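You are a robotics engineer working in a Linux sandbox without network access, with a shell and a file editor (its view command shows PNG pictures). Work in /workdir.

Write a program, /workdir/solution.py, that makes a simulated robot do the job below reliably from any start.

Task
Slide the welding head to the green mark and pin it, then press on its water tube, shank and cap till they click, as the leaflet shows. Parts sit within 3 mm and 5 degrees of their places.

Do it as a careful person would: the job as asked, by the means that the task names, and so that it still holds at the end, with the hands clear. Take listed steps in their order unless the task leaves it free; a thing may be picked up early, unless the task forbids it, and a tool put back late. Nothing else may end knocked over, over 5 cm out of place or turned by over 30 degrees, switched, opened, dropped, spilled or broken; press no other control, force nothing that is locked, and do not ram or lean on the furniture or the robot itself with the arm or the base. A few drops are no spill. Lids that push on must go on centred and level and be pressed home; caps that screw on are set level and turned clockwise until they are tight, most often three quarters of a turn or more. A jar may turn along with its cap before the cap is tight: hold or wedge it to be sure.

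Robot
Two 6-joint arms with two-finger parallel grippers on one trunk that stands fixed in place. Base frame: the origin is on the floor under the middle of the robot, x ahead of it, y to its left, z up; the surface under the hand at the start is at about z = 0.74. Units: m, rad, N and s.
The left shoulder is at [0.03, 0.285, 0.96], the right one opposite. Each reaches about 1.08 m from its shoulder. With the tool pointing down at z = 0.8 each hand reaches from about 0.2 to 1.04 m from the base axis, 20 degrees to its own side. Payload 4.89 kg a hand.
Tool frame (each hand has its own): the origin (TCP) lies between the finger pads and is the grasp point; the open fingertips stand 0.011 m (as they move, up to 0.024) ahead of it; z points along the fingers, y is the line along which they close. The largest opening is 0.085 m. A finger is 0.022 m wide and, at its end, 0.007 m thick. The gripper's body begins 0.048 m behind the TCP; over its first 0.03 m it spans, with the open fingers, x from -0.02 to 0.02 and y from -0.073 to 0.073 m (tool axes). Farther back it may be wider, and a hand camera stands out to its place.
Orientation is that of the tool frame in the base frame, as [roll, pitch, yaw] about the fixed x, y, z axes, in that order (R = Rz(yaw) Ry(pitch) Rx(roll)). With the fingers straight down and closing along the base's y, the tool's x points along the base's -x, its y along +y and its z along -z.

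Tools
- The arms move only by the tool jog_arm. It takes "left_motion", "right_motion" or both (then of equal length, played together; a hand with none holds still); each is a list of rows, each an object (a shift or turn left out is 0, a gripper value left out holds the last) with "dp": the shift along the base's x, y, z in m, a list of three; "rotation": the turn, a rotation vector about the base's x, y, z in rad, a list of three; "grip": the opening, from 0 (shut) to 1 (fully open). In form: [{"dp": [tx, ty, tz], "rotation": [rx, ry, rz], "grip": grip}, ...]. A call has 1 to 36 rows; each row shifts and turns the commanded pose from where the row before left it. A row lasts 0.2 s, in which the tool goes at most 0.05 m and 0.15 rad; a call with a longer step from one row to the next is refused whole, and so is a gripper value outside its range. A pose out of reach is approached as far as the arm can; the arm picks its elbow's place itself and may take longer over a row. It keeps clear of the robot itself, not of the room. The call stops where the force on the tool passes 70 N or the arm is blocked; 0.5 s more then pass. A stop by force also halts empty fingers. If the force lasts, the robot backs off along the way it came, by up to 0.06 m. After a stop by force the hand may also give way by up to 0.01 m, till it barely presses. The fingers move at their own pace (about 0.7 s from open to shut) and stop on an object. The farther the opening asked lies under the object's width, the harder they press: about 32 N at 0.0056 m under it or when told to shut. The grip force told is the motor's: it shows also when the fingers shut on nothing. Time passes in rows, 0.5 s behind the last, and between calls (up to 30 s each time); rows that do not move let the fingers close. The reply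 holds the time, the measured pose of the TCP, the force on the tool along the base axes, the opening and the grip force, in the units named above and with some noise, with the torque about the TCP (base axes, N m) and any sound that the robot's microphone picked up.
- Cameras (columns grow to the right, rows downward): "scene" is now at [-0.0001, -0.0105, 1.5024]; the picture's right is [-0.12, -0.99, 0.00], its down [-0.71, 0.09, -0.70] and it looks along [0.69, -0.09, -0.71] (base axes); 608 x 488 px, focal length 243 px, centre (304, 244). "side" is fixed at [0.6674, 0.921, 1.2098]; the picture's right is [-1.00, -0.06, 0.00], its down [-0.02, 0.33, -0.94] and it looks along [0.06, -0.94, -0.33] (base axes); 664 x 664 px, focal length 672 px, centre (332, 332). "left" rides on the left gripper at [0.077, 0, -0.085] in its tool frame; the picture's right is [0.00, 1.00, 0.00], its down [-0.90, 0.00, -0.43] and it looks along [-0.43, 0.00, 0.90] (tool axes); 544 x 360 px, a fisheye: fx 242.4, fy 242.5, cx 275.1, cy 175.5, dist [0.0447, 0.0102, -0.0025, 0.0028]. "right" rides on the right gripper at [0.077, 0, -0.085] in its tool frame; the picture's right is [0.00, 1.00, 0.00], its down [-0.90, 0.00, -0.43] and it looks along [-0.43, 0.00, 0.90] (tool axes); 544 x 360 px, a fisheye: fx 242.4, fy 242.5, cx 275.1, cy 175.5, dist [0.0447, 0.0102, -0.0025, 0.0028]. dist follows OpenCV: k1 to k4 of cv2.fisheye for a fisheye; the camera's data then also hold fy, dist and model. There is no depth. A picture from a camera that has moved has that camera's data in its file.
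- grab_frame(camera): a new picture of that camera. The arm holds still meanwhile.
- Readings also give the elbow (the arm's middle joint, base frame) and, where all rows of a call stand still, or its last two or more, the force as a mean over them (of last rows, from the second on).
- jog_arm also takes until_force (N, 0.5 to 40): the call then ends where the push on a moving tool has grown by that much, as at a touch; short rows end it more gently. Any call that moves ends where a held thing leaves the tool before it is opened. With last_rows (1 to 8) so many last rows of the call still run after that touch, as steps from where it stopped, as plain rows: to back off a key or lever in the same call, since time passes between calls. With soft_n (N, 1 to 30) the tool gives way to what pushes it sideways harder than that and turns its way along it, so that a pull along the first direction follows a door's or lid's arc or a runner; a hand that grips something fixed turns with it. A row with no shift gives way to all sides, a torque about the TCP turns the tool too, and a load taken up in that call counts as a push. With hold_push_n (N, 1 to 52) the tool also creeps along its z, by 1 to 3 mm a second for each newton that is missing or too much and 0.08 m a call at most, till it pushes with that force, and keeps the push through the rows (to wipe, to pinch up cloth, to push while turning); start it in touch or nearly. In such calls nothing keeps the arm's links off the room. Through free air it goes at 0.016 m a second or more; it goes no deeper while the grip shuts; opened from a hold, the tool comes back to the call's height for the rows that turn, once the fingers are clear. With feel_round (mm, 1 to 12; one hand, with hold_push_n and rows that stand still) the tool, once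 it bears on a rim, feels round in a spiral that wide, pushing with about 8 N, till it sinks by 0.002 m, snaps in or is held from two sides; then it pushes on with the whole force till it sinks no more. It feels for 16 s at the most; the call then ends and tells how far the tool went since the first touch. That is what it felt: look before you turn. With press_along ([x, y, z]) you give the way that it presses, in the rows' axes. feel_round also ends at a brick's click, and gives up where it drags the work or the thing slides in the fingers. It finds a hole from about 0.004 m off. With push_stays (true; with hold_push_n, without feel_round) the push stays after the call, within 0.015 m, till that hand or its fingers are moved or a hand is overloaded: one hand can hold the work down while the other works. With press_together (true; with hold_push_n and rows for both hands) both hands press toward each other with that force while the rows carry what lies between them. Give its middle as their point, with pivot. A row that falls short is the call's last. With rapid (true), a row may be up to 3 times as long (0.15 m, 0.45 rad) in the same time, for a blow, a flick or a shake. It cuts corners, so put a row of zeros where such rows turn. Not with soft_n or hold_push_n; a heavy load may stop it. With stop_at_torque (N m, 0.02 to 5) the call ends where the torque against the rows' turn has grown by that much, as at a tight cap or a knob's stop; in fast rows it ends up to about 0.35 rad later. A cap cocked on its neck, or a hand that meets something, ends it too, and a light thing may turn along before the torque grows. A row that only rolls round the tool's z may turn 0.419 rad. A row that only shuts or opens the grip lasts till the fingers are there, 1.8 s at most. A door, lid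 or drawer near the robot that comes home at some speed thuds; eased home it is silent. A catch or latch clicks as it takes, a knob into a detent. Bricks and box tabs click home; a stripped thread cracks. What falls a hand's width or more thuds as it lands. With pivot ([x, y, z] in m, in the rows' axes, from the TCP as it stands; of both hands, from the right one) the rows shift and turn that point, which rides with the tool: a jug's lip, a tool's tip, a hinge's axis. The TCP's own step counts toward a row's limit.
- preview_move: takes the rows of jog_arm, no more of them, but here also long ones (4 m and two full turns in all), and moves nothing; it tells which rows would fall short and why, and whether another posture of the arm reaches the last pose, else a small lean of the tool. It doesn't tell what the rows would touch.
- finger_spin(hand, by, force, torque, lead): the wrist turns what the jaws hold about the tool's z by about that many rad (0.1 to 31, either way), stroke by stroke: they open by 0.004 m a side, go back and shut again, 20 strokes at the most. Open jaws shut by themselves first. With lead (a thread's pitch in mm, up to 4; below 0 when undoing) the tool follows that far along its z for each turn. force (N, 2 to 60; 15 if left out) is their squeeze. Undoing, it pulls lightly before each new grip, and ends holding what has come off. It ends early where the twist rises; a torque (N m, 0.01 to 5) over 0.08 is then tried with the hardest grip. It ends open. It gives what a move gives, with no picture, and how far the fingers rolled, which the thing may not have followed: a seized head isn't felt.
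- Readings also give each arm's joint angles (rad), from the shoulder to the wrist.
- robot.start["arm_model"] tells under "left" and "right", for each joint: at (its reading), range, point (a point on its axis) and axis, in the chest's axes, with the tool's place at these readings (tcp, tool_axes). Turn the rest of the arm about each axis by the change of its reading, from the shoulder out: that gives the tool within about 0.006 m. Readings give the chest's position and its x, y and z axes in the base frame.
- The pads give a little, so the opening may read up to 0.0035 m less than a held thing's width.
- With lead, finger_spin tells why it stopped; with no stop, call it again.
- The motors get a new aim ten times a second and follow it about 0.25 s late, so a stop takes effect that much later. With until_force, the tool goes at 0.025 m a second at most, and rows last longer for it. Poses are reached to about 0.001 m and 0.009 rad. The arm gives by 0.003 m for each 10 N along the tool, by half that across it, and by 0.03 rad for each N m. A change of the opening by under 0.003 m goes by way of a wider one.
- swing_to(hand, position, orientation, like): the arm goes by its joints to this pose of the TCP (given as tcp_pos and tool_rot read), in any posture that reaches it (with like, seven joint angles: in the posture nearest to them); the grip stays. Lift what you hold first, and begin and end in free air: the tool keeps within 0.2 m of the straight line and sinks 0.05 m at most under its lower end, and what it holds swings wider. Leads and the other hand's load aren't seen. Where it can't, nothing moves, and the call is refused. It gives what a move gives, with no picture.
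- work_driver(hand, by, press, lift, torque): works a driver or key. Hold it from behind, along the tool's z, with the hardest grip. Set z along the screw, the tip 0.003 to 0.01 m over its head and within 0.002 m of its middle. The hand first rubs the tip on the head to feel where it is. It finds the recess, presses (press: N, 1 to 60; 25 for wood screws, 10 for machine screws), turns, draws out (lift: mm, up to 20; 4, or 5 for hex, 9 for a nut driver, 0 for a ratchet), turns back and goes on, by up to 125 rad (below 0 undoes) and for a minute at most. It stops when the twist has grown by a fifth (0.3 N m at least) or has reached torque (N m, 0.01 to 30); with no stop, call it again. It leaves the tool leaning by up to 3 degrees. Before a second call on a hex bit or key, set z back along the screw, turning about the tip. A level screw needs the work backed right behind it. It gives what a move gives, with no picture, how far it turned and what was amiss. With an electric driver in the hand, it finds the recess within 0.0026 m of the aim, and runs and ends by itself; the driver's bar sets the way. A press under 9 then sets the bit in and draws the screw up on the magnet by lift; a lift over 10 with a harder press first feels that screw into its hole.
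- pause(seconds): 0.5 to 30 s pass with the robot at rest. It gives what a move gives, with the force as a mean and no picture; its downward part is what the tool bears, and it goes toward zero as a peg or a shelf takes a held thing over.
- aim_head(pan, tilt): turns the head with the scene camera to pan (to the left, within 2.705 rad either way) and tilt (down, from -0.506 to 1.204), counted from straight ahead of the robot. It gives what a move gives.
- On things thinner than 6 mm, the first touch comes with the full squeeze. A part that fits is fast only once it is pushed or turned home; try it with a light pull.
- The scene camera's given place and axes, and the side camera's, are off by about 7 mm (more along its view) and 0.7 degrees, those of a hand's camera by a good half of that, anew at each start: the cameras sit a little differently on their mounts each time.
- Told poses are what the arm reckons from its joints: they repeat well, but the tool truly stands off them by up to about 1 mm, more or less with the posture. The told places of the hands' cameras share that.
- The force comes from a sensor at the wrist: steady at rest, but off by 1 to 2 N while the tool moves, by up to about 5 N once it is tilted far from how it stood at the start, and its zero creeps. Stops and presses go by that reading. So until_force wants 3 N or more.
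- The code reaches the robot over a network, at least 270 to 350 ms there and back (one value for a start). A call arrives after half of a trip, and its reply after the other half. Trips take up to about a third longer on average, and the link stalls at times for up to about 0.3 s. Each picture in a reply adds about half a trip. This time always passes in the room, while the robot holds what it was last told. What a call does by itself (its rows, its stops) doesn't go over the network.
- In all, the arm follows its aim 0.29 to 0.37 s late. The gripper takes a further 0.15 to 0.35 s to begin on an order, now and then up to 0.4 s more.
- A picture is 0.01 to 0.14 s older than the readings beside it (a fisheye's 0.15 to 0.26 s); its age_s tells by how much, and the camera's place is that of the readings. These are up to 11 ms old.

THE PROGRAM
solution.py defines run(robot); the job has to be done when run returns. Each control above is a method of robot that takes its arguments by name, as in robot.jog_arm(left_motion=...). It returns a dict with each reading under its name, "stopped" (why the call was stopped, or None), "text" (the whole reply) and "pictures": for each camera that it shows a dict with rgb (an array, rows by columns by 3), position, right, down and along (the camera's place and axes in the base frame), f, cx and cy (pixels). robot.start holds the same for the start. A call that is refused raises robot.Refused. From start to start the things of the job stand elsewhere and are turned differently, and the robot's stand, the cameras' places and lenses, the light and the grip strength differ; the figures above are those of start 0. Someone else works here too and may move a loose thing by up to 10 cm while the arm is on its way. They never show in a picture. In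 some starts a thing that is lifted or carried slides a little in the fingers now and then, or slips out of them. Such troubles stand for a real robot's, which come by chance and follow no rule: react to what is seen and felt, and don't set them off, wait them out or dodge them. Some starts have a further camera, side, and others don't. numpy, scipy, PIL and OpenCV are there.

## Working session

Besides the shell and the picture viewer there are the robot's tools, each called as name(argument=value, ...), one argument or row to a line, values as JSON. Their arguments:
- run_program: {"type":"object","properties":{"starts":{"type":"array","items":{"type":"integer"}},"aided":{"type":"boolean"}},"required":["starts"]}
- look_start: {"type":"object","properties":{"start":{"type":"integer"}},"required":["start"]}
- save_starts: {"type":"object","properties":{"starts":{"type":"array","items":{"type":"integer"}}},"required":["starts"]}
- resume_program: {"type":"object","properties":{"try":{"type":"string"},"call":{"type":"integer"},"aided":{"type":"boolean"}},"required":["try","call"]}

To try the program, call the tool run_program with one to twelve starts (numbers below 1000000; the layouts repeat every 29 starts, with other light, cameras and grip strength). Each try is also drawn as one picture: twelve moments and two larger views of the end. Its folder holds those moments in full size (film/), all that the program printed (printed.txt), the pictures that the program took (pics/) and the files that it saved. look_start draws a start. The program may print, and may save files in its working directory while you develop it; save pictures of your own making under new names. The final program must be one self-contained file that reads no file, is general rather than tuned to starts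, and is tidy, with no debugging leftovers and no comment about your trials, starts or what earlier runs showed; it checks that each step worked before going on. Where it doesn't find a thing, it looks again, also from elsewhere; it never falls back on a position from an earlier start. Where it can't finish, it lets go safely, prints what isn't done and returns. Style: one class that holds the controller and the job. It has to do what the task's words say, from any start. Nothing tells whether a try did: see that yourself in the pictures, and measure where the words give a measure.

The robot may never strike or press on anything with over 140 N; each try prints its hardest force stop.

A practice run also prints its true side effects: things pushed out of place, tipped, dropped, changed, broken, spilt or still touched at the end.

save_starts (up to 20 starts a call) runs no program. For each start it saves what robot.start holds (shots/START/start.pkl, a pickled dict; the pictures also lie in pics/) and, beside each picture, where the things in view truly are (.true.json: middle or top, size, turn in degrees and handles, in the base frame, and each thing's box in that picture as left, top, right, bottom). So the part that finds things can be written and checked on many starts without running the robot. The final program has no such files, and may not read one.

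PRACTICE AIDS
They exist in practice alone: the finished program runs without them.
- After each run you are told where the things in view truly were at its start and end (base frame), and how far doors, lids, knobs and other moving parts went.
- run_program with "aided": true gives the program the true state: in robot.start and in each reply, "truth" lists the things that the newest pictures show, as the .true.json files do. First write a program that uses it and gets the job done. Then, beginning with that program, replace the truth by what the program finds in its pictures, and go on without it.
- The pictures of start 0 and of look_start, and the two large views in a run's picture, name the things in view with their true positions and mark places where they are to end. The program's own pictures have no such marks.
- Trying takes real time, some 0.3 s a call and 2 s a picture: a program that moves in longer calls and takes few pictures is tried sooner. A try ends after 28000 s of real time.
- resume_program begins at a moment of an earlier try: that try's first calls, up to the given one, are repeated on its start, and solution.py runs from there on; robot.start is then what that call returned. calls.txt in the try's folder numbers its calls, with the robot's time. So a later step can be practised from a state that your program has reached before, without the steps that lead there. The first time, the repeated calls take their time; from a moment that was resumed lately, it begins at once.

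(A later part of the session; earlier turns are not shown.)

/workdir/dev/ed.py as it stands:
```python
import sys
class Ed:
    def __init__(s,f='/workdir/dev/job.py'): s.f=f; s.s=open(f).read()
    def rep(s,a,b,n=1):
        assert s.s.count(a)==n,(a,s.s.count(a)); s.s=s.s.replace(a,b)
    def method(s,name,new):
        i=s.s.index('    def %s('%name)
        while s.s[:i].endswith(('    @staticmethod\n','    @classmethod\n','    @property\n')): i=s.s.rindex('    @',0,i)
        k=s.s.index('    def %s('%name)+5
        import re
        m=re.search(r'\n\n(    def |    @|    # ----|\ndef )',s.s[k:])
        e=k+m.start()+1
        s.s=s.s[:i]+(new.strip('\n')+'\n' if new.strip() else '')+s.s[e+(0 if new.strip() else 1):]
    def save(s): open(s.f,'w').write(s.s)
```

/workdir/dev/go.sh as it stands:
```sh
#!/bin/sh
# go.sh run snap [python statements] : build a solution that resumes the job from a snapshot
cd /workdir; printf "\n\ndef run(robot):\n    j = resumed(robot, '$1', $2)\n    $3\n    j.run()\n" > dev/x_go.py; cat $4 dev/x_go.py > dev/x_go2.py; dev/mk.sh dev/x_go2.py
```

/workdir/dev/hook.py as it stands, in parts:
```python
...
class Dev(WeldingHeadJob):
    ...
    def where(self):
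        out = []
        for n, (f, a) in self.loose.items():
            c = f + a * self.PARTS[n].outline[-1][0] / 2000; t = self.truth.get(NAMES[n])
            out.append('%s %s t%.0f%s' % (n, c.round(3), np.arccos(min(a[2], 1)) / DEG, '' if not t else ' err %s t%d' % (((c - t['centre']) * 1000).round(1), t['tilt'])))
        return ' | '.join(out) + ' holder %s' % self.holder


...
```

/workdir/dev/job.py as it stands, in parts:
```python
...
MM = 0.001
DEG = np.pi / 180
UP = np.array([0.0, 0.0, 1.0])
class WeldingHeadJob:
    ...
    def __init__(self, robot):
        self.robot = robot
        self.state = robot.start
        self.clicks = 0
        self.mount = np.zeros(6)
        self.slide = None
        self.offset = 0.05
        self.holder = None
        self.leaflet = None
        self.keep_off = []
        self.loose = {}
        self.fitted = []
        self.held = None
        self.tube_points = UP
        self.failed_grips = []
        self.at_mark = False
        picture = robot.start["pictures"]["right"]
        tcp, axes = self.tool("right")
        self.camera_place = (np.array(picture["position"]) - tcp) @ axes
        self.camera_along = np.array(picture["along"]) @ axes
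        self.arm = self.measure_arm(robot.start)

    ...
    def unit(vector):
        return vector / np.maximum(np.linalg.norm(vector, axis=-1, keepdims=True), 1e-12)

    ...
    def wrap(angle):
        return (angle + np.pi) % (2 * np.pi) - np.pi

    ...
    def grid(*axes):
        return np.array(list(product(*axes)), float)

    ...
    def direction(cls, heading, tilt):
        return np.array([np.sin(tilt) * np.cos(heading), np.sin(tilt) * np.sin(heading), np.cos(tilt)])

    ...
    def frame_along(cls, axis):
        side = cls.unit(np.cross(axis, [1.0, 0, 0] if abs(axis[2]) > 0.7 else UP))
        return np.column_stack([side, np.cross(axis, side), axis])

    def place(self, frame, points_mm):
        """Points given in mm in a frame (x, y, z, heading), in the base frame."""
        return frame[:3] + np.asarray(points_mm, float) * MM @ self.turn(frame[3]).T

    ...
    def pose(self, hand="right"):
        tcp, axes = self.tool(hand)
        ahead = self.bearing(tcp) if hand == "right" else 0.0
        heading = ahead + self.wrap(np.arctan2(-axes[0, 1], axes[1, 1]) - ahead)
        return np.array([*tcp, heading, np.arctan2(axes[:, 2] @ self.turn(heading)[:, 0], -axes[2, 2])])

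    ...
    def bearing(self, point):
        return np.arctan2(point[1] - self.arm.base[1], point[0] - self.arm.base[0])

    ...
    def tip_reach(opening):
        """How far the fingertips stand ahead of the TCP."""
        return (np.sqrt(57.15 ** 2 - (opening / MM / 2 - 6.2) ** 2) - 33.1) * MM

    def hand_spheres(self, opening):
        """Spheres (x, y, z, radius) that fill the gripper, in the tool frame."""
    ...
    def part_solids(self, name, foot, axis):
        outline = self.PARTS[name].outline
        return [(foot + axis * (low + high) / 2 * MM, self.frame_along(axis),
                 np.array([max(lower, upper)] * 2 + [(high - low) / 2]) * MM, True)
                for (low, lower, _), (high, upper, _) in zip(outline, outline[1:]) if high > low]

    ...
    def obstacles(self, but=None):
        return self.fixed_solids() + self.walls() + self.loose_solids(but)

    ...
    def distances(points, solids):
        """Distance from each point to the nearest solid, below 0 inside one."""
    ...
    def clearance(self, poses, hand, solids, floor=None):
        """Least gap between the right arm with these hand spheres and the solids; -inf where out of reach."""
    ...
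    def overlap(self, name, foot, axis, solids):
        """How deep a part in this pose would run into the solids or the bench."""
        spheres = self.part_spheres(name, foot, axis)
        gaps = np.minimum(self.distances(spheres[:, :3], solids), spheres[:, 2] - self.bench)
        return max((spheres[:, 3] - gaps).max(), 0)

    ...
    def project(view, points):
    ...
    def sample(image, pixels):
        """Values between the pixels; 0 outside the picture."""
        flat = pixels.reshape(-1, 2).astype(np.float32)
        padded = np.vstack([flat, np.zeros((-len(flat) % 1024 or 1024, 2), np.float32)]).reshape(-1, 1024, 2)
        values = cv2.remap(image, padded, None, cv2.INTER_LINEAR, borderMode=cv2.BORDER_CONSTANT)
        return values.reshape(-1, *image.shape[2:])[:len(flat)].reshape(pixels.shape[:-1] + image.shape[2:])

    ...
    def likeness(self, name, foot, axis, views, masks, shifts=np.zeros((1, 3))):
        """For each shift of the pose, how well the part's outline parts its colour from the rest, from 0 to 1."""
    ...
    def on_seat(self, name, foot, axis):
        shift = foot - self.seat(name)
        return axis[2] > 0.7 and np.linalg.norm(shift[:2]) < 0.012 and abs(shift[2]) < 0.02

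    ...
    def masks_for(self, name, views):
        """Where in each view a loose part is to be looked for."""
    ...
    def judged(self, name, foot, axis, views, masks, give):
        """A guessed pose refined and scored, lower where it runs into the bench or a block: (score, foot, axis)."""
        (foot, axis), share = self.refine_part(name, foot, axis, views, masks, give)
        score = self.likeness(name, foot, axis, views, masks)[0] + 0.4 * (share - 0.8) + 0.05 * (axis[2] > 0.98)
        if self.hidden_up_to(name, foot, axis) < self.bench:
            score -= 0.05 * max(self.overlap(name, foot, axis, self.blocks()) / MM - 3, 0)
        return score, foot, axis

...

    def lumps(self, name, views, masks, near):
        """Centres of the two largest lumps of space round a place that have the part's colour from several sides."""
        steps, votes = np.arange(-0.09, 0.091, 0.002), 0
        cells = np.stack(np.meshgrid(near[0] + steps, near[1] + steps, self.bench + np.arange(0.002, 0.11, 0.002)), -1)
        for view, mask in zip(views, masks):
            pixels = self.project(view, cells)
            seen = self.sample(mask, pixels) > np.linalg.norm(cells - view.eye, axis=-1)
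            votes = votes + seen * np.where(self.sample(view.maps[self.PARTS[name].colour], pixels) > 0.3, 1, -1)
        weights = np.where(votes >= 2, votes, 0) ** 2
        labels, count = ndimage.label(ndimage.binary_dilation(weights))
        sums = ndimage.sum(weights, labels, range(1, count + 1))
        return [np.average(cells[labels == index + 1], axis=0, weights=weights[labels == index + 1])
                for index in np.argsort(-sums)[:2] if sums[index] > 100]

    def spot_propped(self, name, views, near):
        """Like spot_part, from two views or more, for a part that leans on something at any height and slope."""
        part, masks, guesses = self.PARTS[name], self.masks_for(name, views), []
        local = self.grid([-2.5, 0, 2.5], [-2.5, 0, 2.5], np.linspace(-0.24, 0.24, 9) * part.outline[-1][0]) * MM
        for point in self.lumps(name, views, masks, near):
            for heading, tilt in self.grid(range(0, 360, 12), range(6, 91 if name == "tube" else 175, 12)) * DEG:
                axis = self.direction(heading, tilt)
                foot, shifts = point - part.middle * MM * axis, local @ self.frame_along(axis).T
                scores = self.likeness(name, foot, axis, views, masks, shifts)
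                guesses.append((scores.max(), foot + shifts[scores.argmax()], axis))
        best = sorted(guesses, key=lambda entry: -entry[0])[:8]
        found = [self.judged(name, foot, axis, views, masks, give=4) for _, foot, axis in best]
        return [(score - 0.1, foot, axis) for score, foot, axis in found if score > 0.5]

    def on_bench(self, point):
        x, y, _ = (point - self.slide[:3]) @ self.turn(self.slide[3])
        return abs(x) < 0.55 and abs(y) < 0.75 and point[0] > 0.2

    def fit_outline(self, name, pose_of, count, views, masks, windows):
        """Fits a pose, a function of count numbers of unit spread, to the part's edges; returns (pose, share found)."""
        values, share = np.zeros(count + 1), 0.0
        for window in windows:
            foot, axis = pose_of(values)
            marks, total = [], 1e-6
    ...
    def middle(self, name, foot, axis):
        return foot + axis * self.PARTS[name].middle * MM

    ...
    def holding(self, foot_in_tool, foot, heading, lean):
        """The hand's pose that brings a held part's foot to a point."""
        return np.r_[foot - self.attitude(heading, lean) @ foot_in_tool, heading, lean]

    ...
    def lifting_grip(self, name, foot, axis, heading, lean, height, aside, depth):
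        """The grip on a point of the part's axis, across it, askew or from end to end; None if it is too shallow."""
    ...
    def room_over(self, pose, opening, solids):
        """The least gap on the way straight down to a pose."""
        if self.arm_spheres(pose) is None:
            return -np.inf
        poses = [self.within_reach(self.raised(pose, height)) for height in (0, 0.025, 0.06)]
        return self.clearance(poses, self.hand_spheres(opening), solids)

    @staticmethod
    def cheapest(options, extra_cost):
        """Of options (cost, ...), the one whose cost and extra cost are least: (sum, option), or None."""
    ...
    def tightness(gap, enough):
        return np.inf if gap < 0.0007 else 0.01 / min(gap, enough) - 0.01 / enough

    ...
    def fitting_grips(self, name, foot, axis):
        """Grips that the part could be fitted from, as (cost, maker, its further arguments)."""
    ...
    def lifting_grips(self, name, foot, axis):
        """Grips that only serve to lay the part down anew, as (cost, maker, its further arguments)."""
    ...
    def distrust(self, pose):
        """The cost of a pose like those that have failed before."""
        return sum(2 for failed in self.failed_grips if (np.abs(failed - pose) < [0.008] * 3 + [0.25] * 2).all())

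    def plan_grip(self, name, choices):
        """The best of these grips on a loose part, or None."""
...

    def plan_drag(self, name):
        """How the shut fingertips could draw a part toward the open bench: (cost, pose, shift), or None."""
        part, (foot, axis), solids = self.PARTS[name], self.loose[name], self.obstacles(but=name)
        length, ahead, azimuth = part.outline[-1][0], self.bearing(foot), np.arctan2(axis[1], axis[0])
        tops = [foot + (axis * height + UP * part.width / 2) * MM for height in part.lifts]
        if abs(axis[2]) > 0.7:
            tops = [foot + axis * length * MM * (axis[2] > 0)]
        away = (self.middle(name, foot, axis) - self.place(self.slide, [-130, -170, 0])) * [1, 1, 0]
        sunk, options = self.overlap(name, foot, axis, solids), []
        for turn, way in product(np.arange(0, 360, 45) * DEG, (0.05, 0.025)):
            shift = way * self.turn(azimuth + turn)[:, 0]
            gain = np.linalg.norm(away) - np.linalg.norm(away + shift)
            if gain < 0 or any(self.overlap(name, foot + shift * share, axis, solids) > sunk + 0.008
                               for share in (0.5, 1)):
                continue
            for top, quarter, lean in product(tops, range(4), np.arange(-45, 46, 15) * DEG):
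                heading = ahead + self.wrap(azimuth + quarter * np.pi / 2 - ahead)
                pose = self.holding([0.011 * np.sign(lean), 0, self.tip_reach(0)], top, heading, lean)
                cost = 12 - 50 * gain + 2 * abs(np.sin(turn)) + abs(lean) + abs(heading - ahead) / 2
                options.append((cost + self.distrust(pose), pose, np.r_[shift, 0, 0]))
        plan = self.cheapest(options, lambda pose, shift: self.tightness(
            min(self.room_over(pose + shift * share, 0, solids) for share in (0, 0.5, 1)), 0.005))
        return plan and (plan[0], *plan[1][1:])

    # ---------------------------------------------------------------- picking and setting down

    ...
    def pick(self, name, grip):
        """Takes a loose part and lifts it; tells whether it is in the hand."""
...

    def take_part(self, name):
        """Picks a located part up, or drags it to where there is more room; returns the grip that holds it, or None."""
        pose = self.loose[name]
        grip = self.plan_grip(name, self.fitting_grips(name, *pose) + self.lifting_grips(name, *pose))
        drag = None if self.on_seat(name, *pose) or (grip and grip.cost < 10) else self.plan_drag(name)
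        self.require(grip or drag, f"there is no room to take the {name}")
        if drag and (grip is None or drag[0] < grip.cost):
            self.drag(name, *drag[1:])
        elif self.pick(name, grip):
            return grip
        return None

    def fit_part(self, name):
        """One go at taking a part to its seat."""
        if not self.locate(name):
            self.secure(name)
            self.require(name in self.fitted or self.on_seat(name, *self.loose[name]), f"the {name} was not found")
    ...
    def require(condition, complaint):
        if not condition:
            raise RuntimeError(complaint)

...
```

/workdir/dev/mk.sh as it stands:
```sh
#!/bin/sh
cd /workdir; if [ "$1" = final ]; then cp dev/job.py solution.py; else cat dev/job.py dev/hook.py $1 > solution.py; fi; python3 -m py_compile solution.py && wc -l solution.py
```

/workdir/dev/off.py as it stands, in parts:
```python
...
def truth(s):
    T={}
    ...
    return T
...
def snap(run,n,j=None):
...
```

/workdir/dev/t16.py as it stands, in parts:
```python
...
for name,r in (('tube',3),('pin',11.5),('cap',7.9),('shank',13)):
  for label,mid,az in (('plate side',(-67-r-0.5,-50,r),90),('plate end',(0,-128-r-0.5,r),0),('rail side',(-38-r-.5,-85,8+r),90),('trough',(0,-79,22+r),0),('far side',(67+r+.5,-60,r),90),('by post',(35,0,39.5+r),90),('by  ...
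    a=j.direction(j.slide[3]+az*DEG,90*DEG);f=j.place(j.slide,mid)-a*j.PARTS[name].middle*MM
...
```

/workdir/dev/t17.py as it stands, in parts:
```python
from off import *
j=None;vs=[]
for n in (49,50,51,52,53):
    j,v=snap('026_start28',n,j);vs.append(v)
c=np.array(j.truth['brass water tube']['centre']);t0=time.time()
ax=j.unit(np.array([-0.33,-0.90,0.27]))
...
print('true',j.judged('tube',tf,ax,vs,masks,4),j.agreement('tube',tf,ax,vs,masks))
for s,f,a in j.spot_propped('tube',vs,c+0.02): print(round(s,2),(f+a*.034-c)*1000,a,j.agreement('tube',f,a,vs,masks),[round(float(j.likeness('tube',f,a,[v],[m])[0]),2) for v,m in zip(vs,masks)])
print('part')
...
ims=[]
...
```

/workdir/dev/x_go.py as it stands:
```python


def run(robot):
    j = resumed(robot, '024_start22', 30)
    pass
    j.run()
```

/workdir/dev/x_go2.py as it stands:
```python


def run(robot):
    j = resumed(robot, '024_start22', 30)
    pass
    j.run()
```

View /workdir/v/a.png

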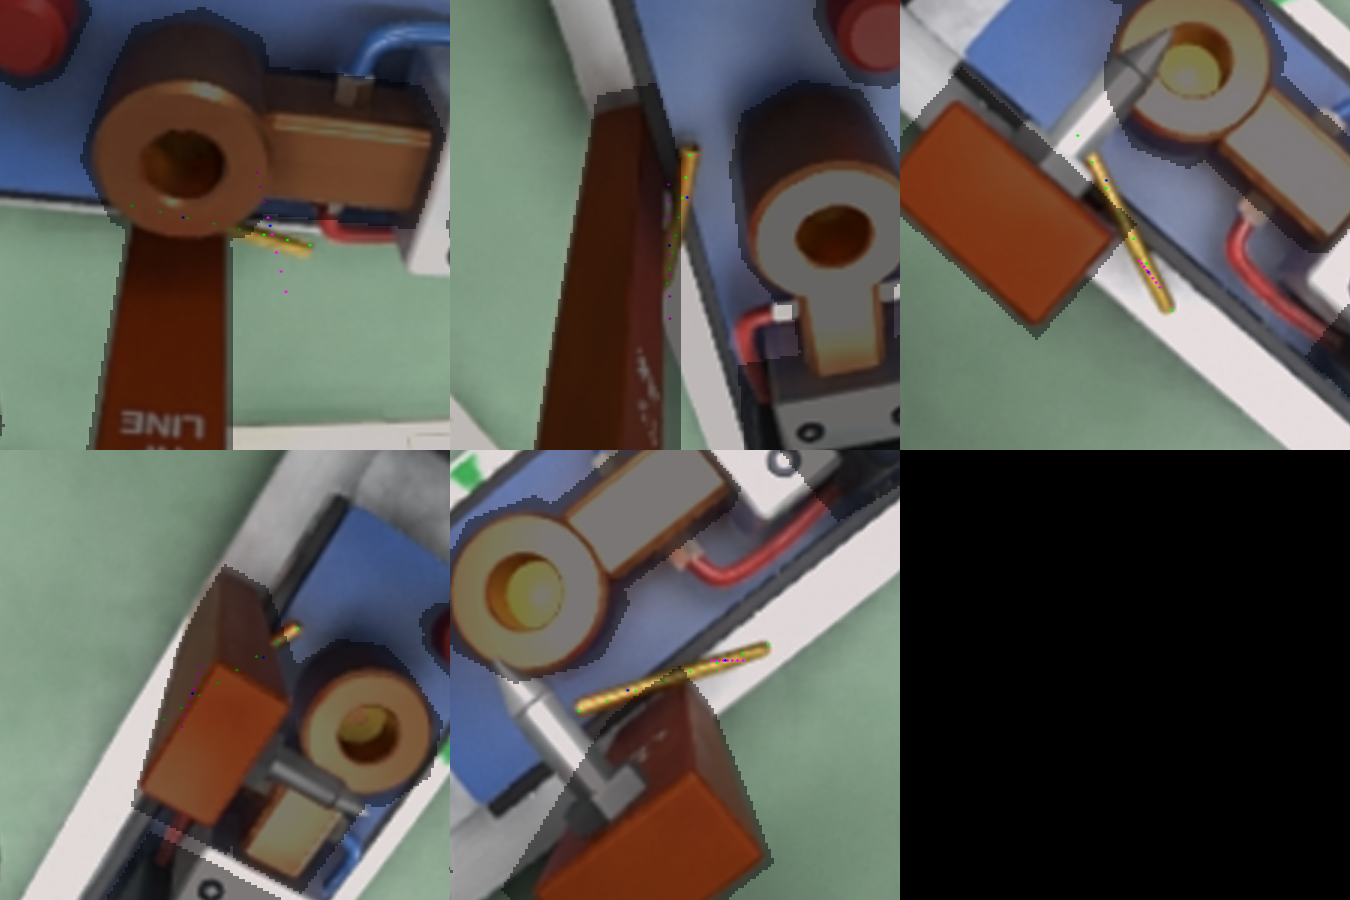

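```bash
cd /workdir/dev; cat > p9.py <<'E'
from ed import *
e=Ed()
e.method('lumps','''    def lumps(self, name, views, masks, near):
        """The two largest lumps of space round a place that have the part's colour from several sides, as points."""
        steps, votes = np.arange(-0.09, 0.091, 0.002), 0
        cells = np.stack(np.meshgrid(near[0] + steps, near[1] + steps, self.bench + np.arange(0.002, 0.11, 0.002)), -1)
        for view, mask in zip(views, masks):
            pixels = self.project(view, cells)
            seen = self.sample(mask, pixels) > np.linalg.norm(cells - view.eye, axis=-1)
            votes = votes + seen * np.where(self.sample(view.maps[self.PARTS[name].colour], pixels) > 0.3, 1, -1)
        weights = np.maximum(votes - 1, 0) ** 2
        labels, count = ndimage.label(ndimage.binary_dilation(weights))
        sums = ndimage.sum(weights, labels, range(1, count + 1))
        return [np.repeat(cells[labels == index + 1], weights[labels == index + 1], axis=0)
                for index in np.argsort(-sums)[:2] if sums[index] > 25]
''')
e.method('spot_propped','''    def spot_propped(self, name, views, near):
        """Like spot_part, from two views or more, for a part that leans on something at any height and slope."""
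        part, masks, found = self.PARTS[name], self.masks_for(name, views), []
        local = self.grid([-2.5, 0, 2.5], [-2.5, 0, 2.5], np.linspace(-0.24, 0.24, 9) * part.outline[-1][0]) * MM
        lumps = self.lumps(name, views, masks, near)
        points = np.vstack(lumps or [near])
        points = points[::len(points) // 300 + 1]

        def unexplained(foot, axis):
            return 0.6 * np.mean(self.distances(points, self.part_solids(name, foot, axis)) > 0.005)

        for lump in lumps + [points] * (len(lumps) > 1):
            guesses = []
            for heading, tilt in self.grid(range(0, 360, 12), range(6, 91 if name == "tube" else 175, 12)) * DEG:
                axis = self.direction(heading, tilt)
                foot, shifts = lump.mean(axis=0) - part.middle * MM * axis, local @ self.frame_along(axis).T
                scores = self.likeness(name, foot, axis, views, masks, shifts)
                foot = foot + shifts[scores.argmax()]
                guesses.append((scores.max() - unexplained(foot, axis), foot, axis))
            best = sorted(guesses, key=lambda entry: -entry[0])[:4]
            found += [self.judged(name, foot, axis, views, masks, give=4) for _, foot, axis in best]
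        return [(score - 0.05 - unexplained(foot, axis), foot, axis) for score, foot, axis in found if score > 0.5]
''')
e.save()
E
python3 p9.py; sed -i 's/^L=j.lumps(.*/L=[l.mean(0) for l in j.lumps("tube",vs,masks,c+0.02)]/' t17.py; echo 'print(s,(f+a*.034-c)*1000,a,time.time()-t0)' >> t17.py; python3 t17.py
```

```text
['pin'] dict_keys(['shank', 'cap'])
[array([ 0.0069,  0.0166, -0.0099]), array([-0.0067, -0.0144,  0.0063])]
true (np.float64(0.7029628636994479), array([0.623 , 0.0954, 0.7714]), array([-0.3306, -0.9067,  0.2618])) 0.6966247957113177
0.37 [4.0776 7.8115 0.2395] [-0.2407 -0.6834  0.6892] 0.6764123049617748 [-0.01, 0.0, 0.86, 0.0, 0.68]
0.37 [ 3.9271  7.4156 -1.1959] [-0.2533 -0.6965  0.6714] 0.6376887577934301 [0.01, 0.02, 0.86, 0.0, 0.64]
0.46 [ 0.7594 -0.4409  0.3062] [-0.3309 -0.9066  0.262 ] 0.7116172683321046 [0.4, 0.1, 0.71, 0.04, 0.79]
0.46 [ 0.7559 -0.4473  0.3162] [-0.331  -0.9067  0.2613] 0.7115357064729769 [0.4, 0.1, 0.71, 0.04, 0.79]
0.5 [ 0.3979 -0.1223  0.3701] [-0.3516 -0.8974  0.2665] 0.7257206419179606 [0.42, 0.14, 0.73, 0.08, 0.9]
0.3 [ 3.3613  5.56   -0.0489] [-0.1819 -0.5043  0.8442] 0.6576474809109853 [0.05, 0.0, 0.77, 0.0, 0.66]
0.31 [ 3.9175  7.2471 -6.7347] [-0.2654 -0.7265  0.6339] 0.5712909673636284 [-0.01, 0.02, 0.75, 0.0, 0.57]
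part
1.2247712046506156 [ 0.3979 -0.1223  0.3701] [-0.3516 -0.8974  0.2665] 16.559653759002686
```

```bash
cd /workdir/dev; cat > t18.py <<'E'
from off import *
j,v=snap('026_start28',53)
def why(name):
    part,(foot,axis),solids=j.PARTS[name],j.loose[name],j.obstacles(but=name)
    azimuth=np.arctan2(axis[1],axis[0]);away=(j.middle(name,foot,axis)-j.place(j.slide,[-130,-170,0]))*[1,1,0]
    sunk=j.overlap(name,foot,axis,solids);out=[]
    for turn in np.arange(0,360,45):
        shift=0.025*j.turn(azimuth+turn*DEG)[:,0];gain=np.linalg.norm(away)-np.linalg.norm(away+shift)
        ov=max(j.overlap(name,foot+shift*s,axis,solids) for s in (.5,1))
        out.append('%d:%s'%((azimuth-j.slide[3])/DEG+turn,'g' if gain<0 else 'ov%.0f'%((ov-sunk)*1000)))
    return ' '.join(out)
def test(name,label,f,a):
    j.loose={name:(f,a)};j.fitted=list(j.PARTS)[:list(j.PARTS).index(name)];p=(f,a);t0=time.time()
    g=j.plan_grip(name,j.fitting_grips(name,*p)+j.lifting_grips(name,*p));t1=time.time();d=j.plan_drag(name)
    print(name,label,g and (g.direct,(g.pose[3:]/DEG).round(),round(float(g.cost),1)),round(t1-t0),'drag',d and (round(float(d[0]),1),(d[1][3:]/DEG).round(),(d[2][:2]*1000).round()),round(time.time()-t1),'' if d else why(name),flush=True)
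print(j.slide,j.offset)
a=j.unit(np.array([-0.3516,-0.8974,0.2665]));c=np.array(j.truth['brass water tube']['centre'])
print((c-j.slide[:3])@j.turn(j.slide[3]),a@j.turn(j.slide[3]))
test('tube','wedged',c-a*.034,a)
for name,r in (('tube',3),('pin',11.5),('cap',7.9),('shank',13)):
  for label,mid,az in (('plate side',(-67-r-0.5,-50,r),90),('plate end',(0,-128-r-0.5,r),0),('rail side',(-38-r-.5,-85,8+r),90),('trough',(0,-79,22+r),0),('far side',(67+r+.5,-60,r),90),('by post',(35,0,39.5+r),90),('by hose',(-33,10,39.5+r),90),('behind post',(67+r+.5,10,r),90),('left of post',(47+r,70,8+r),90)):
    a=j.direction(j.slide[3]+az*DEG,90*DEG);f=j.place(j.slide,mid)-a*j.PARTS[name].middle*MM
    test(name,label,f,a)
E
timeout 560 python3 t18.py
```

```text
[0.5643 0.0493 0.7395 0.0018] 3.5435704701952014e-05
[0.0468 0.0156 0.0405] [-0.3533 -0.8968  0.2665]
tube wedged None 18 drag None 1 -111:ov5 -66:ov10 -21:g 23:g 68:g 113:g 158:ov11 203:ov9
tube plate side (False, array([0., 0.]), 13.2) 13 drag (12.7, array([  0., -15.]), array([  0., -50.])) 2 
tube plate end (False, array([90.,  0.]), 13.3) 12 drag (12.6, array([ 90., -15.]), array([-50.,  -0.])) 2 
tube rail side (False, array([45.,  0.]), 21.4) 15 drag None 4 90:g 135:g 180:ov-7 225:ov-7 270:ov-7 315:g 360:g 405:g
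tube trough (False, array([90.,  0.]), 7.7) 4 drag (10.5, array([0., 0.]), array([-50.,  -0.])) 0 
tube far side None 13 drag (13.8, array([ 0., 15.]), array([  0., -50.])) 4 
tube by post (False, array([-90., -60.]), 14.9) 13 drag (11.6, array([90., 45.]), array([  0., -50.])) 1 
tube by hose None 13 drag None 6 90:g 135:g 180:ov-6 225:ov-6 270:ov-3 315:ov1 360:g 405:g
tube behind post None 13 drag None 5 90:g 135:ov6 180:ov6 225:ov6 270:ov0 315:g 360:g 405:g
tube left of post None 12 drag None 3 90:g 135:g 180:ov14 225:ov14 270:ov4 315:ov0 360:g 405:g
pin plate side (False, array([0., 0.]), 7.0) 1 drag (10.2, array([0., 0.]), array([  0., -50.])) 0 
pin plate end (False, array([90.,  0.]), 7.1) 1 drag (9.9, array([0., 0.]), array([-50.,  -0.])) 0 
pin rail side (False, array([45., 15.]), 8.2) 2 drag (11.1, array([  0., -15.]), array([  0., -50.])) 0 
pin trough (False, array([90.,  0.]), 7.2) 1 drag (10.5, array([0., 0.]), array([-50.,  -0.])) 0 
pin far side (False, array([0., 0.]), 7.2) 1 drag (11.6, array([  0., -15.]), array([  0., -50.])) 0 
pin by post (False, array([-45., -60.]), 20.7) 3 drag None 0 90:g 135:g 180:ov23 225:ov9 270:ov0 315:g 360:g 405:g
pin by hose None 4 drag None 1 90:g 135:g 180:ov-0 225:ov-0 270:ov-0 315:ov16 360:g 405:g
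pin behind post None 4 drag None 0 90:g 135:ov10 180:ov17 225:ov16 270:ov0 315:g 360:g 405:g
pin left of post None 3 drag None 0 90:g 135:g 180:ov24 225:ov17 270:ov9 315:ov-0 360:g 405:g
cap plate side (False, array([0., 0.]), 7.6) 2 drag (10.2, array([0., 0.]), array([  0., -50.])) 0 
cap plate end (False, array([90.,  0.]), 7.7) 2 drag (9.9, array([0., 0.]), array([-50.,  -0.])) 0 
cap rail side (False, array([ 0., 15.]), 14.9) 5 drag (11.3, array([  0., -15.]), array([  0., -50.])) 0 
cap trough (False, array([90.,  0.]), 8.9) 3 drag (10.6, array([90.,  0.]), array([-50.,  -0.])) 0 
cap far side (False, array([  0., -15.]), 7.8) 2 drag (11.8, array([90., 15.]), array([  0., -50.])) 0 
cap by post None 5 drag None 1 90:g 135:g 180:ov16 225:ov7 270:ov0 315:g 360:g 405:g
cap by hose None 6 drag None 1 90:g 135:g 180:ov0 225:ov0 270:ov0 315:ov14 360:g 405:g
cap behind post None 6 drag None 1 90:g 135:ov8 180:ov11 225:ov16 270:ov0 315:g 360:g 405:g
cap left of post (False, array([  0., -15.]), 11.1) 6 drag None 1 90:g 135:g 180:ov24 225:ov17 270:ov0 315:ov0 360:g 405:g
shank plate side (False, array([-90., -45.]), 11.2) 7 drag (10.2, array([0., 0.]), array([  0., -50.])) 0 
shank plate end (False, array([0., 0.]), 10.6) 6 drag (9.9, array([0., 0.]), array([-50.,  -0.])) 0 
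shank rail side (False, array([-135.,  -60.]), 26.6) 7 drag (11.0, array([90.,  0.]), array([  0., -50.])) 0 
shank trough (False, array([-45.,   0.]), 37.7) 6 drag (10.5, array([0., 0.]), array([-50.,  -0.])) 0 
shank far side (False, array([90., 15.]), 9.5) 6 drag (11.6, array([  0., -15.]), array([  0., -50.])) 0 
shank by post (False, array([-45., -60.]), 19.7) 7 drag None 1 90:g 135:g 180:ov14 225:ov7 270:ov-6 315:g 360:g 405:g
shank by hose None 8 drag (14.3, array([ 90., -30.]), array([-35., -35.])) 2 
shank behind post (False, array([-45., -60.]), 32.5) 7 drag None 1 90:g 135:ov16 180:ov21 225:ov14 270:ov0 315:g 360:g 405:g
shank left of post None 6 drag (19.7, array([  0., -30.]), array([ 18., -18.])) 1 
```

```bash
cd /workdir/dev; cat > t19.py <<'E'
from off import *
j,v=snap('026_start28',53)
a=j.unit(np.array([-0.3516,-0.8974,0.2665]));c=np.array(j.truth['brass water tube']['centre'])
f=c-a*.034
j.loose={'tube':(f,a)};j.fitted=['pin'];solids=j.obstacles(but='tube')
names=list(j.SOLIDS)
for h in (62,48,34,20,6):
    top=f+(a*h+UP*3)*MM;res=[]
    for hd in range(-135,136,15):
        for lean in range(-60,61,15):
            pose=j.holding([0.011*np.sign(lean),0,j.tip_reach(0)],top,hd*DEG,lean*DEG)
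            res.append((round(j.room_over(pose,0,solids)*1000,1),hd,lean))
    print(h,((top-j.slide[:3])*1000).round(),sorted(res,reverse=True)[:6])
# grips
for h in (66,62,55,48,20,12,6,2):
    res=[]
    for hd in range(-135,136,10):
        for lean in range(-75,76,15):
          for aside in (-9.5,0,9.5):
            if abs(a@j.turn(hd*DEG)[:,1])>.75: continue
            g=j.lifting_grip('tube',f,a,hd*DEG,lean*DEG,h,aside*MM,3*MM)
            if g: res.append((round(j.room_over(g.pose,g.span+.007,solids)*1000,1),hd,lean,aside))
    print('grip',h,sorted(res,reverse=True)[:5])
E
timeout 560 python3 t19.py
```

```text
62 [37. -9. 51.] [(np.float64(-0.1), 60, 60), (np.float64(-0.1), -120, -60), (np.float64(-1.5), 75, 60), (np.float64(-1.5), -105, -60), (np.float64(-2.4), 90, 60), (np.float64(-2.4), 90, 45)]
48 [42.  3. 47.] [(np.float64(-6.5), 75, 60), (np.float64(-6.5), -105, -60), (np.float64(-7.3), 90, 60), (np.float64(-7.3), -90, -60), (np.float64(-7.5), 60, 45), (np.float64(-7.5), -120, -45)]
34 [47. 16. 44.] [(np.float64(-8.9), 75, -45), (np.float64(-8.9), -105, 45), (np.float64(-9.2), -15, 45), (np.float64(-9.4), -15, 30), (np.float64(-9.5), 105, -30), (np.float64(-9.7), 60, -30)]
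20 [52. 28. 40.] [(np.float64(-5.7), 30, -30), (np.float64(-5.7), -105, 30), (np.float64(-6.3), 15, -30), (np.float64(-6.6), 75, -15), (np.float64(-6.9), 45, -15), (np.float64(-7.2), 60, -15)]
6 [57. 41. 36.] [(np.float64(-1.0), 15, -30), (np.float64(-1.2), -30, -60), (np.float64(-2.5), -15, -45), (np.float64(-2.6), 135, -15), (np.float64(-4.0), 120, -15), (np.float64(-4.2), -105, 30)]
grip 66 [(np.float64(-4.4), 75, 45, 0), (np.float64(-4.4), -105, -45, 0), (np.float64(-4.5), 85, 45, 0), (np.float64(-4.5), -95, -45, 0), (np.float64(-5.0), 65, 60, 9.5)]
grip 62 [(np.float64(-5.1), 75, 30, 0), (np.float64(-5.3), 65, 30, 0), (np.float64(-5.6), 75, 60, 9.5), (np.float64(-5.6), -105, -60, -9.5), (np.float64(-5.8), 65, 60, 9.5)]
grip 55 [(np.float64(-8.9), 65, 60, 9.5), (np.float64(-8.9), -115, -60, -9.5), (np.float64(-9.0), 35, 30, 9.5), (np.float64(-9.0), 25, 30, 9.5), (np.float64(-10.1), 25, -30, -9.5)]
grip 48 [(np.float64(-7.0), 115, 60, 9.5), (np.float64(-7.0), -65, -60, -9.5), (np.float64(-7.1), -65, -75, -9.5), (np.float64(-9.3), 115, 45, 9.5), (np.float64(-9.5), 25, -30, -9.5)]
grip 20 [(np.float64(-4.4), -65, -75, -9.5), (np.float64(-4.6), -75, -75, -9.5), (np.float64(-5.5), 105, 60, 9.5), (np.float64(-5.9), 115, 60, 9.5), (np.float64(-6.9), -85, -75, -9.5)]
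grip 12 [(np.float64(-5.2), -115, 15, -9.5), (np.float64(-5.5), -115, 30, 9.5), (np.float64(-6.8), -75, -75, -9.5), (np.float64(-7.2), 105, 60, 9.5), (np.float64(-7.4), 25, -30, 9.5)]
grip 6 [(np.float64(-2.0), 25, -30, 9.5), (np.float64(-2.7), 35, -30, 9.5), (np.float64(-3.3), 45, -30, 9.5), (np.float64(-5.3), 25, -30, 0), (np.float64(-5.7), 25, -30, -9.5)]
grip 2 [(np.float64(0.4), 25, -30, 9.5), (np.float64(-0.2), 35, -30, 9.5), (np.float64(-3.4), 45, -30, 9.5), (np.float64(-3.4), 25, -15, 9.5), (np.float64(-5.1), 25, -30, -9.5)]
```

```bash
cd /workdir/dev; cat > p10.py <<'E'
from ed import *
e=Ed()
e.method('plan_drag','''    def plan_drag(self, name):
        """How the shut fingertips could draw a part toward the open bench: (cost, pose, shift), or None."""
        part, (foot, axis), solids = self.PARTS[name], self.loose[name], self.obstacles(but=name)
        ahead, azimuth = self.bearing(foot), np.arctan2(axis[1], axis[0])
        tops = [foot + (axis * height + UP * part.width / 2) * MM for height in part.lifts]
        if abs(axis[2]) > 0.7:
            tops = [foot + axis * part.outline[-1][0] * MM * (axis[2] > 0)]
        ways = ahead + self.wrap(azimuth + np.arange(0, 360, 45) * DEG - ahead)
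        poses = [self.holding([0.011 * np.sign(lean), 0, self.tip_reach(0)], top, heading, lean)
                 for top, heading, lean in product(tops, ways, np.arange(-60, 61, 15) * DEG)]
        poses = [pose for pose in poses if self.room_over(pose, 0, solids) > 0]
        away = (self.middle(name, foot, axis) - self.place(self.slide, [-130, -170, 0])) * [1, 1, 0]
        sunk, options = self.overlap(name, foot, axis, solids), []
        for way, length in product(ways, (0.05, 0.025)):
            shift = length * self.turn(way)[:, 0]
            gain = np.linalg.norm(away) - np.linalg.norm(away + shift)
            if gain > 0 and all(self.overlap(name, foot + shift * share, axis, solids) < sunk + 0.008
                                for share in (0.5, 1)):
                cost = 12 - 50 * gain + 2 * abs(np.sin(way - azimuth))
                options += [(cost + abs(pose[4]) + abs(pose[3] - ahead) / 2 + self.distrust(pose), pose,
                             np.r_[shift, 0, 0]) for pose in poses]
        plan = self.cheapest(options, lambda pose, shift: self.tightness(
            min(self.room_over(pose + shift * share, 0, solids) for share in (0, 0.5, 1)), 0.005))
        return plan and (plan[0], *plan[1][1:])
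''')
e.rep('''        return self.clearance(poses, self.hand_spheres(opening), solids)
''','''        return self.clearance(poses, self.hand_spheres(opening), solids) + self.leeway
''')
e.rep('''        """The least gap on the way straight down to a pose."""''','''        """The least gap on the way straight down to a pose, with the leeway that feeling the way allows."""''')
e.rep('''        self.failed_grips = []
''','''        self.failed_grips = []
        self.leeway = 0.0
''')
e.method('take_part','''    def take_part(self, name):
        """Picks a located part up, or drags it to where there is more room; returns the grip that holds it, or None."""
        pose = self.loose[name]
        for self.leeway in (0.0, 0.0025, 0.005):
            grip = self.plan_grip(name, self.fitting_grips(name, *pose) + self.lifting_grips(name, *pose))
            drag = None if self.on_seat(name, *pose) or (grip and grip.cost < 10) else self.plan_drag(name)
            if grip or drag:
                break
        self.leeway = 0.0
        self.require(grip or drag, f"there is no room to take the {name}")
        if drag and (grip is None or drag[0] < grip.cost):
            self.drag(name, *drag[1:])
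        elif self.pick(name, grip):
            return grip
        return None
''')
e.save()
E
python3 p10.py; cd /workdir; grep -n "pic 5[0-3]\|c14[0-9]\|c9[01] " runs/026_start28*/log.txt | cut -c1-220 | tail -20; tail -8 runs/026_start28*/calls.txt | cut -c1-150; sed -n 86,95p runs/026_start28*/calls.txt | cut -c1-150
```

```text
37: 191.5 c90   aim_part [] -> (False, '', array([ 0., 20.])) (pic 28, cpu 0.3)
38: 191.5 c90  fit_part ['tube'] -> no (pic 28, cpu 1.9)
39: 191.5 c90    look_at [] -> NO VIEW (array([0.5637, 0.0498, 0.7735]), np.float64(0.1398691315016719), 0.20943951023931956, 0.23) (pic 28, cpu 0.6)
40: 191.5 c90    look_at [] -> NO VIEW (array([0.5637, 0.0498, 0.7735]), np.float64(1.3615996078977024), 0.20943951023931956, 0.23) (pic 28, cpu 0.6)
41: 191.5 c90    look_at [] -> NO VIEW (array([0.5637, 0.0498, 0.7735]), np.float64(0.7507343696996872), -0.4363323129985824, 0.23) (pic 28, cpu 0.7)
42: 191.5 c90    look_at [] -> NO VIEW (array([0.5637, 0.0498, 0.7735]), np.float64(2.1469977712951507), -0.17453292519943295, 0.23) (pic 28, cpu 0.6)
43: 191.5 c90    look_at [] -> NO VIEW (array([0.5637, 0.0498, 0.7735]), np.float64(-0.6455290318957764), -0.17453292519943295, 0.23) (pic 28, cpu 0.6)
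44: 191.5 c90   inspect ['tube'] -> (False, 'shank [ 0.826 -0.047  0.788] t0 err [-0.3 -0.2  0.2] t0 | cap [ 0.723 -0.105  0.75 ] t0 err [-0.   0.2 -0.3] t0 holder [ 0.4766 -0.2176  0.7397  1.0427]') (pic 28, cpu 3.2)
45: 195.7 c91     . {} ['stopped in row 1 : the held thing left the tool'] F [-0.4, 1.0, 0.3] w 0.0 
46: 299.3 c148    spot_propped ['tube'] -> [(np.float64(0.57), 49), (np.float64(0.35), 29)] (pic 53, cpu 4.0)
47: 299.3 c148   inspect ['tube'] -> (True, 'shank [ 0.826 -0.047  0.788] t0 err [-0.3 -0.2  0.2] t0 | cap [ 0.723 -0.105  0.75 ] t0 err [-0.   0.2 -0.3] t0 | tube [0.615 0.072 0.782] t131 err [3.6 6.8 1.5] t102 holder [
48: 299.3 c148   plan_grip ['tube'] -> None (pic 53, cpu 17.4)
143 288.8 s grab_frame
144 290.0 s jog_arm
145 293.3 s jog_arm
146 293.6 s grab_frame
147 299.3 s jog_arm
148 299.6 s grab_frame
149 327.6 s jog_arm
150 331.1 s jog_arm
86 182.2 s jog_arm
87 184.3 s jog_arm
88 187.8 s jog_arm
89 188.1 s grab_frame
90 191.5 s jog_arm
91 195.7 s jog_arm
92 199.3 s jog_arm
93 199.6 s grab_frame
94 202.5 s jog_arm
95 202.8 s grab_frame
```

```bash
cd /workdir; dev/go.sh 026_start28 53 "j.leeway=0.0; j.loose['tube']=(np.array([0.611,0.065,0.74]),UP)" /dev/null; ls runs | tail -3
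```

```text
1874 solution.py
026_start26
026_start27
026_start28
```

resume_program(
  try="runs/026_start28",
  call=148,
  aided=true,
)

```text
start 28: the program ran to its end; ended at 731 s after 188 calls; force stops 0; side effects: none; picture: runs/027_start28/film.png
truly, at the start (base frame, m): locking pin middle [0.593, -0.257, 0.765], turned -105.0 degrees; brass water tube middle [0.479, -0.218, 0.78], turned -121.0 degrees; copper shank middle [0.826, -0.047, 0.788], turned -44.0 degrees; copper tip cap middle [0.723, -0.105, 0.75], turned -148.0 degrees; welding head middle [0.565, 0.175, 0.792], slid to 0.0 (shut 0.0, open 0.05); grey parts holder middle [0.479, -0.218, 0.752], turned -121.0 degrees; leaflet middle [0.832, 0.286, 0.873], turned -83.0 degrees
truly, at the end (base frame, m): locking pin middle [0.543, 0.005, 0.776], turned -175.0 degrees; brass water tube middle [0.565, 0.05, 0.834], turned -165.0 degrees; copper shank middle [0.565, 0.05, 0.85], turned -61.0 degrees; copper tip cap middle [0.565, 0.05, 0.899], turned -174.0 degrees; grey parts holder middle [0.478, -0.218, 0.752], turned -121.0 degrees
truly, parts that move: welding head slides from 0 (shut) to 50 (open) mm: 0 at the start, -0.2 to 50.5 on the way, 50.3 at the end
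Done: the head is pinned at the mark, and tube, shank and cap have clicked home.
```

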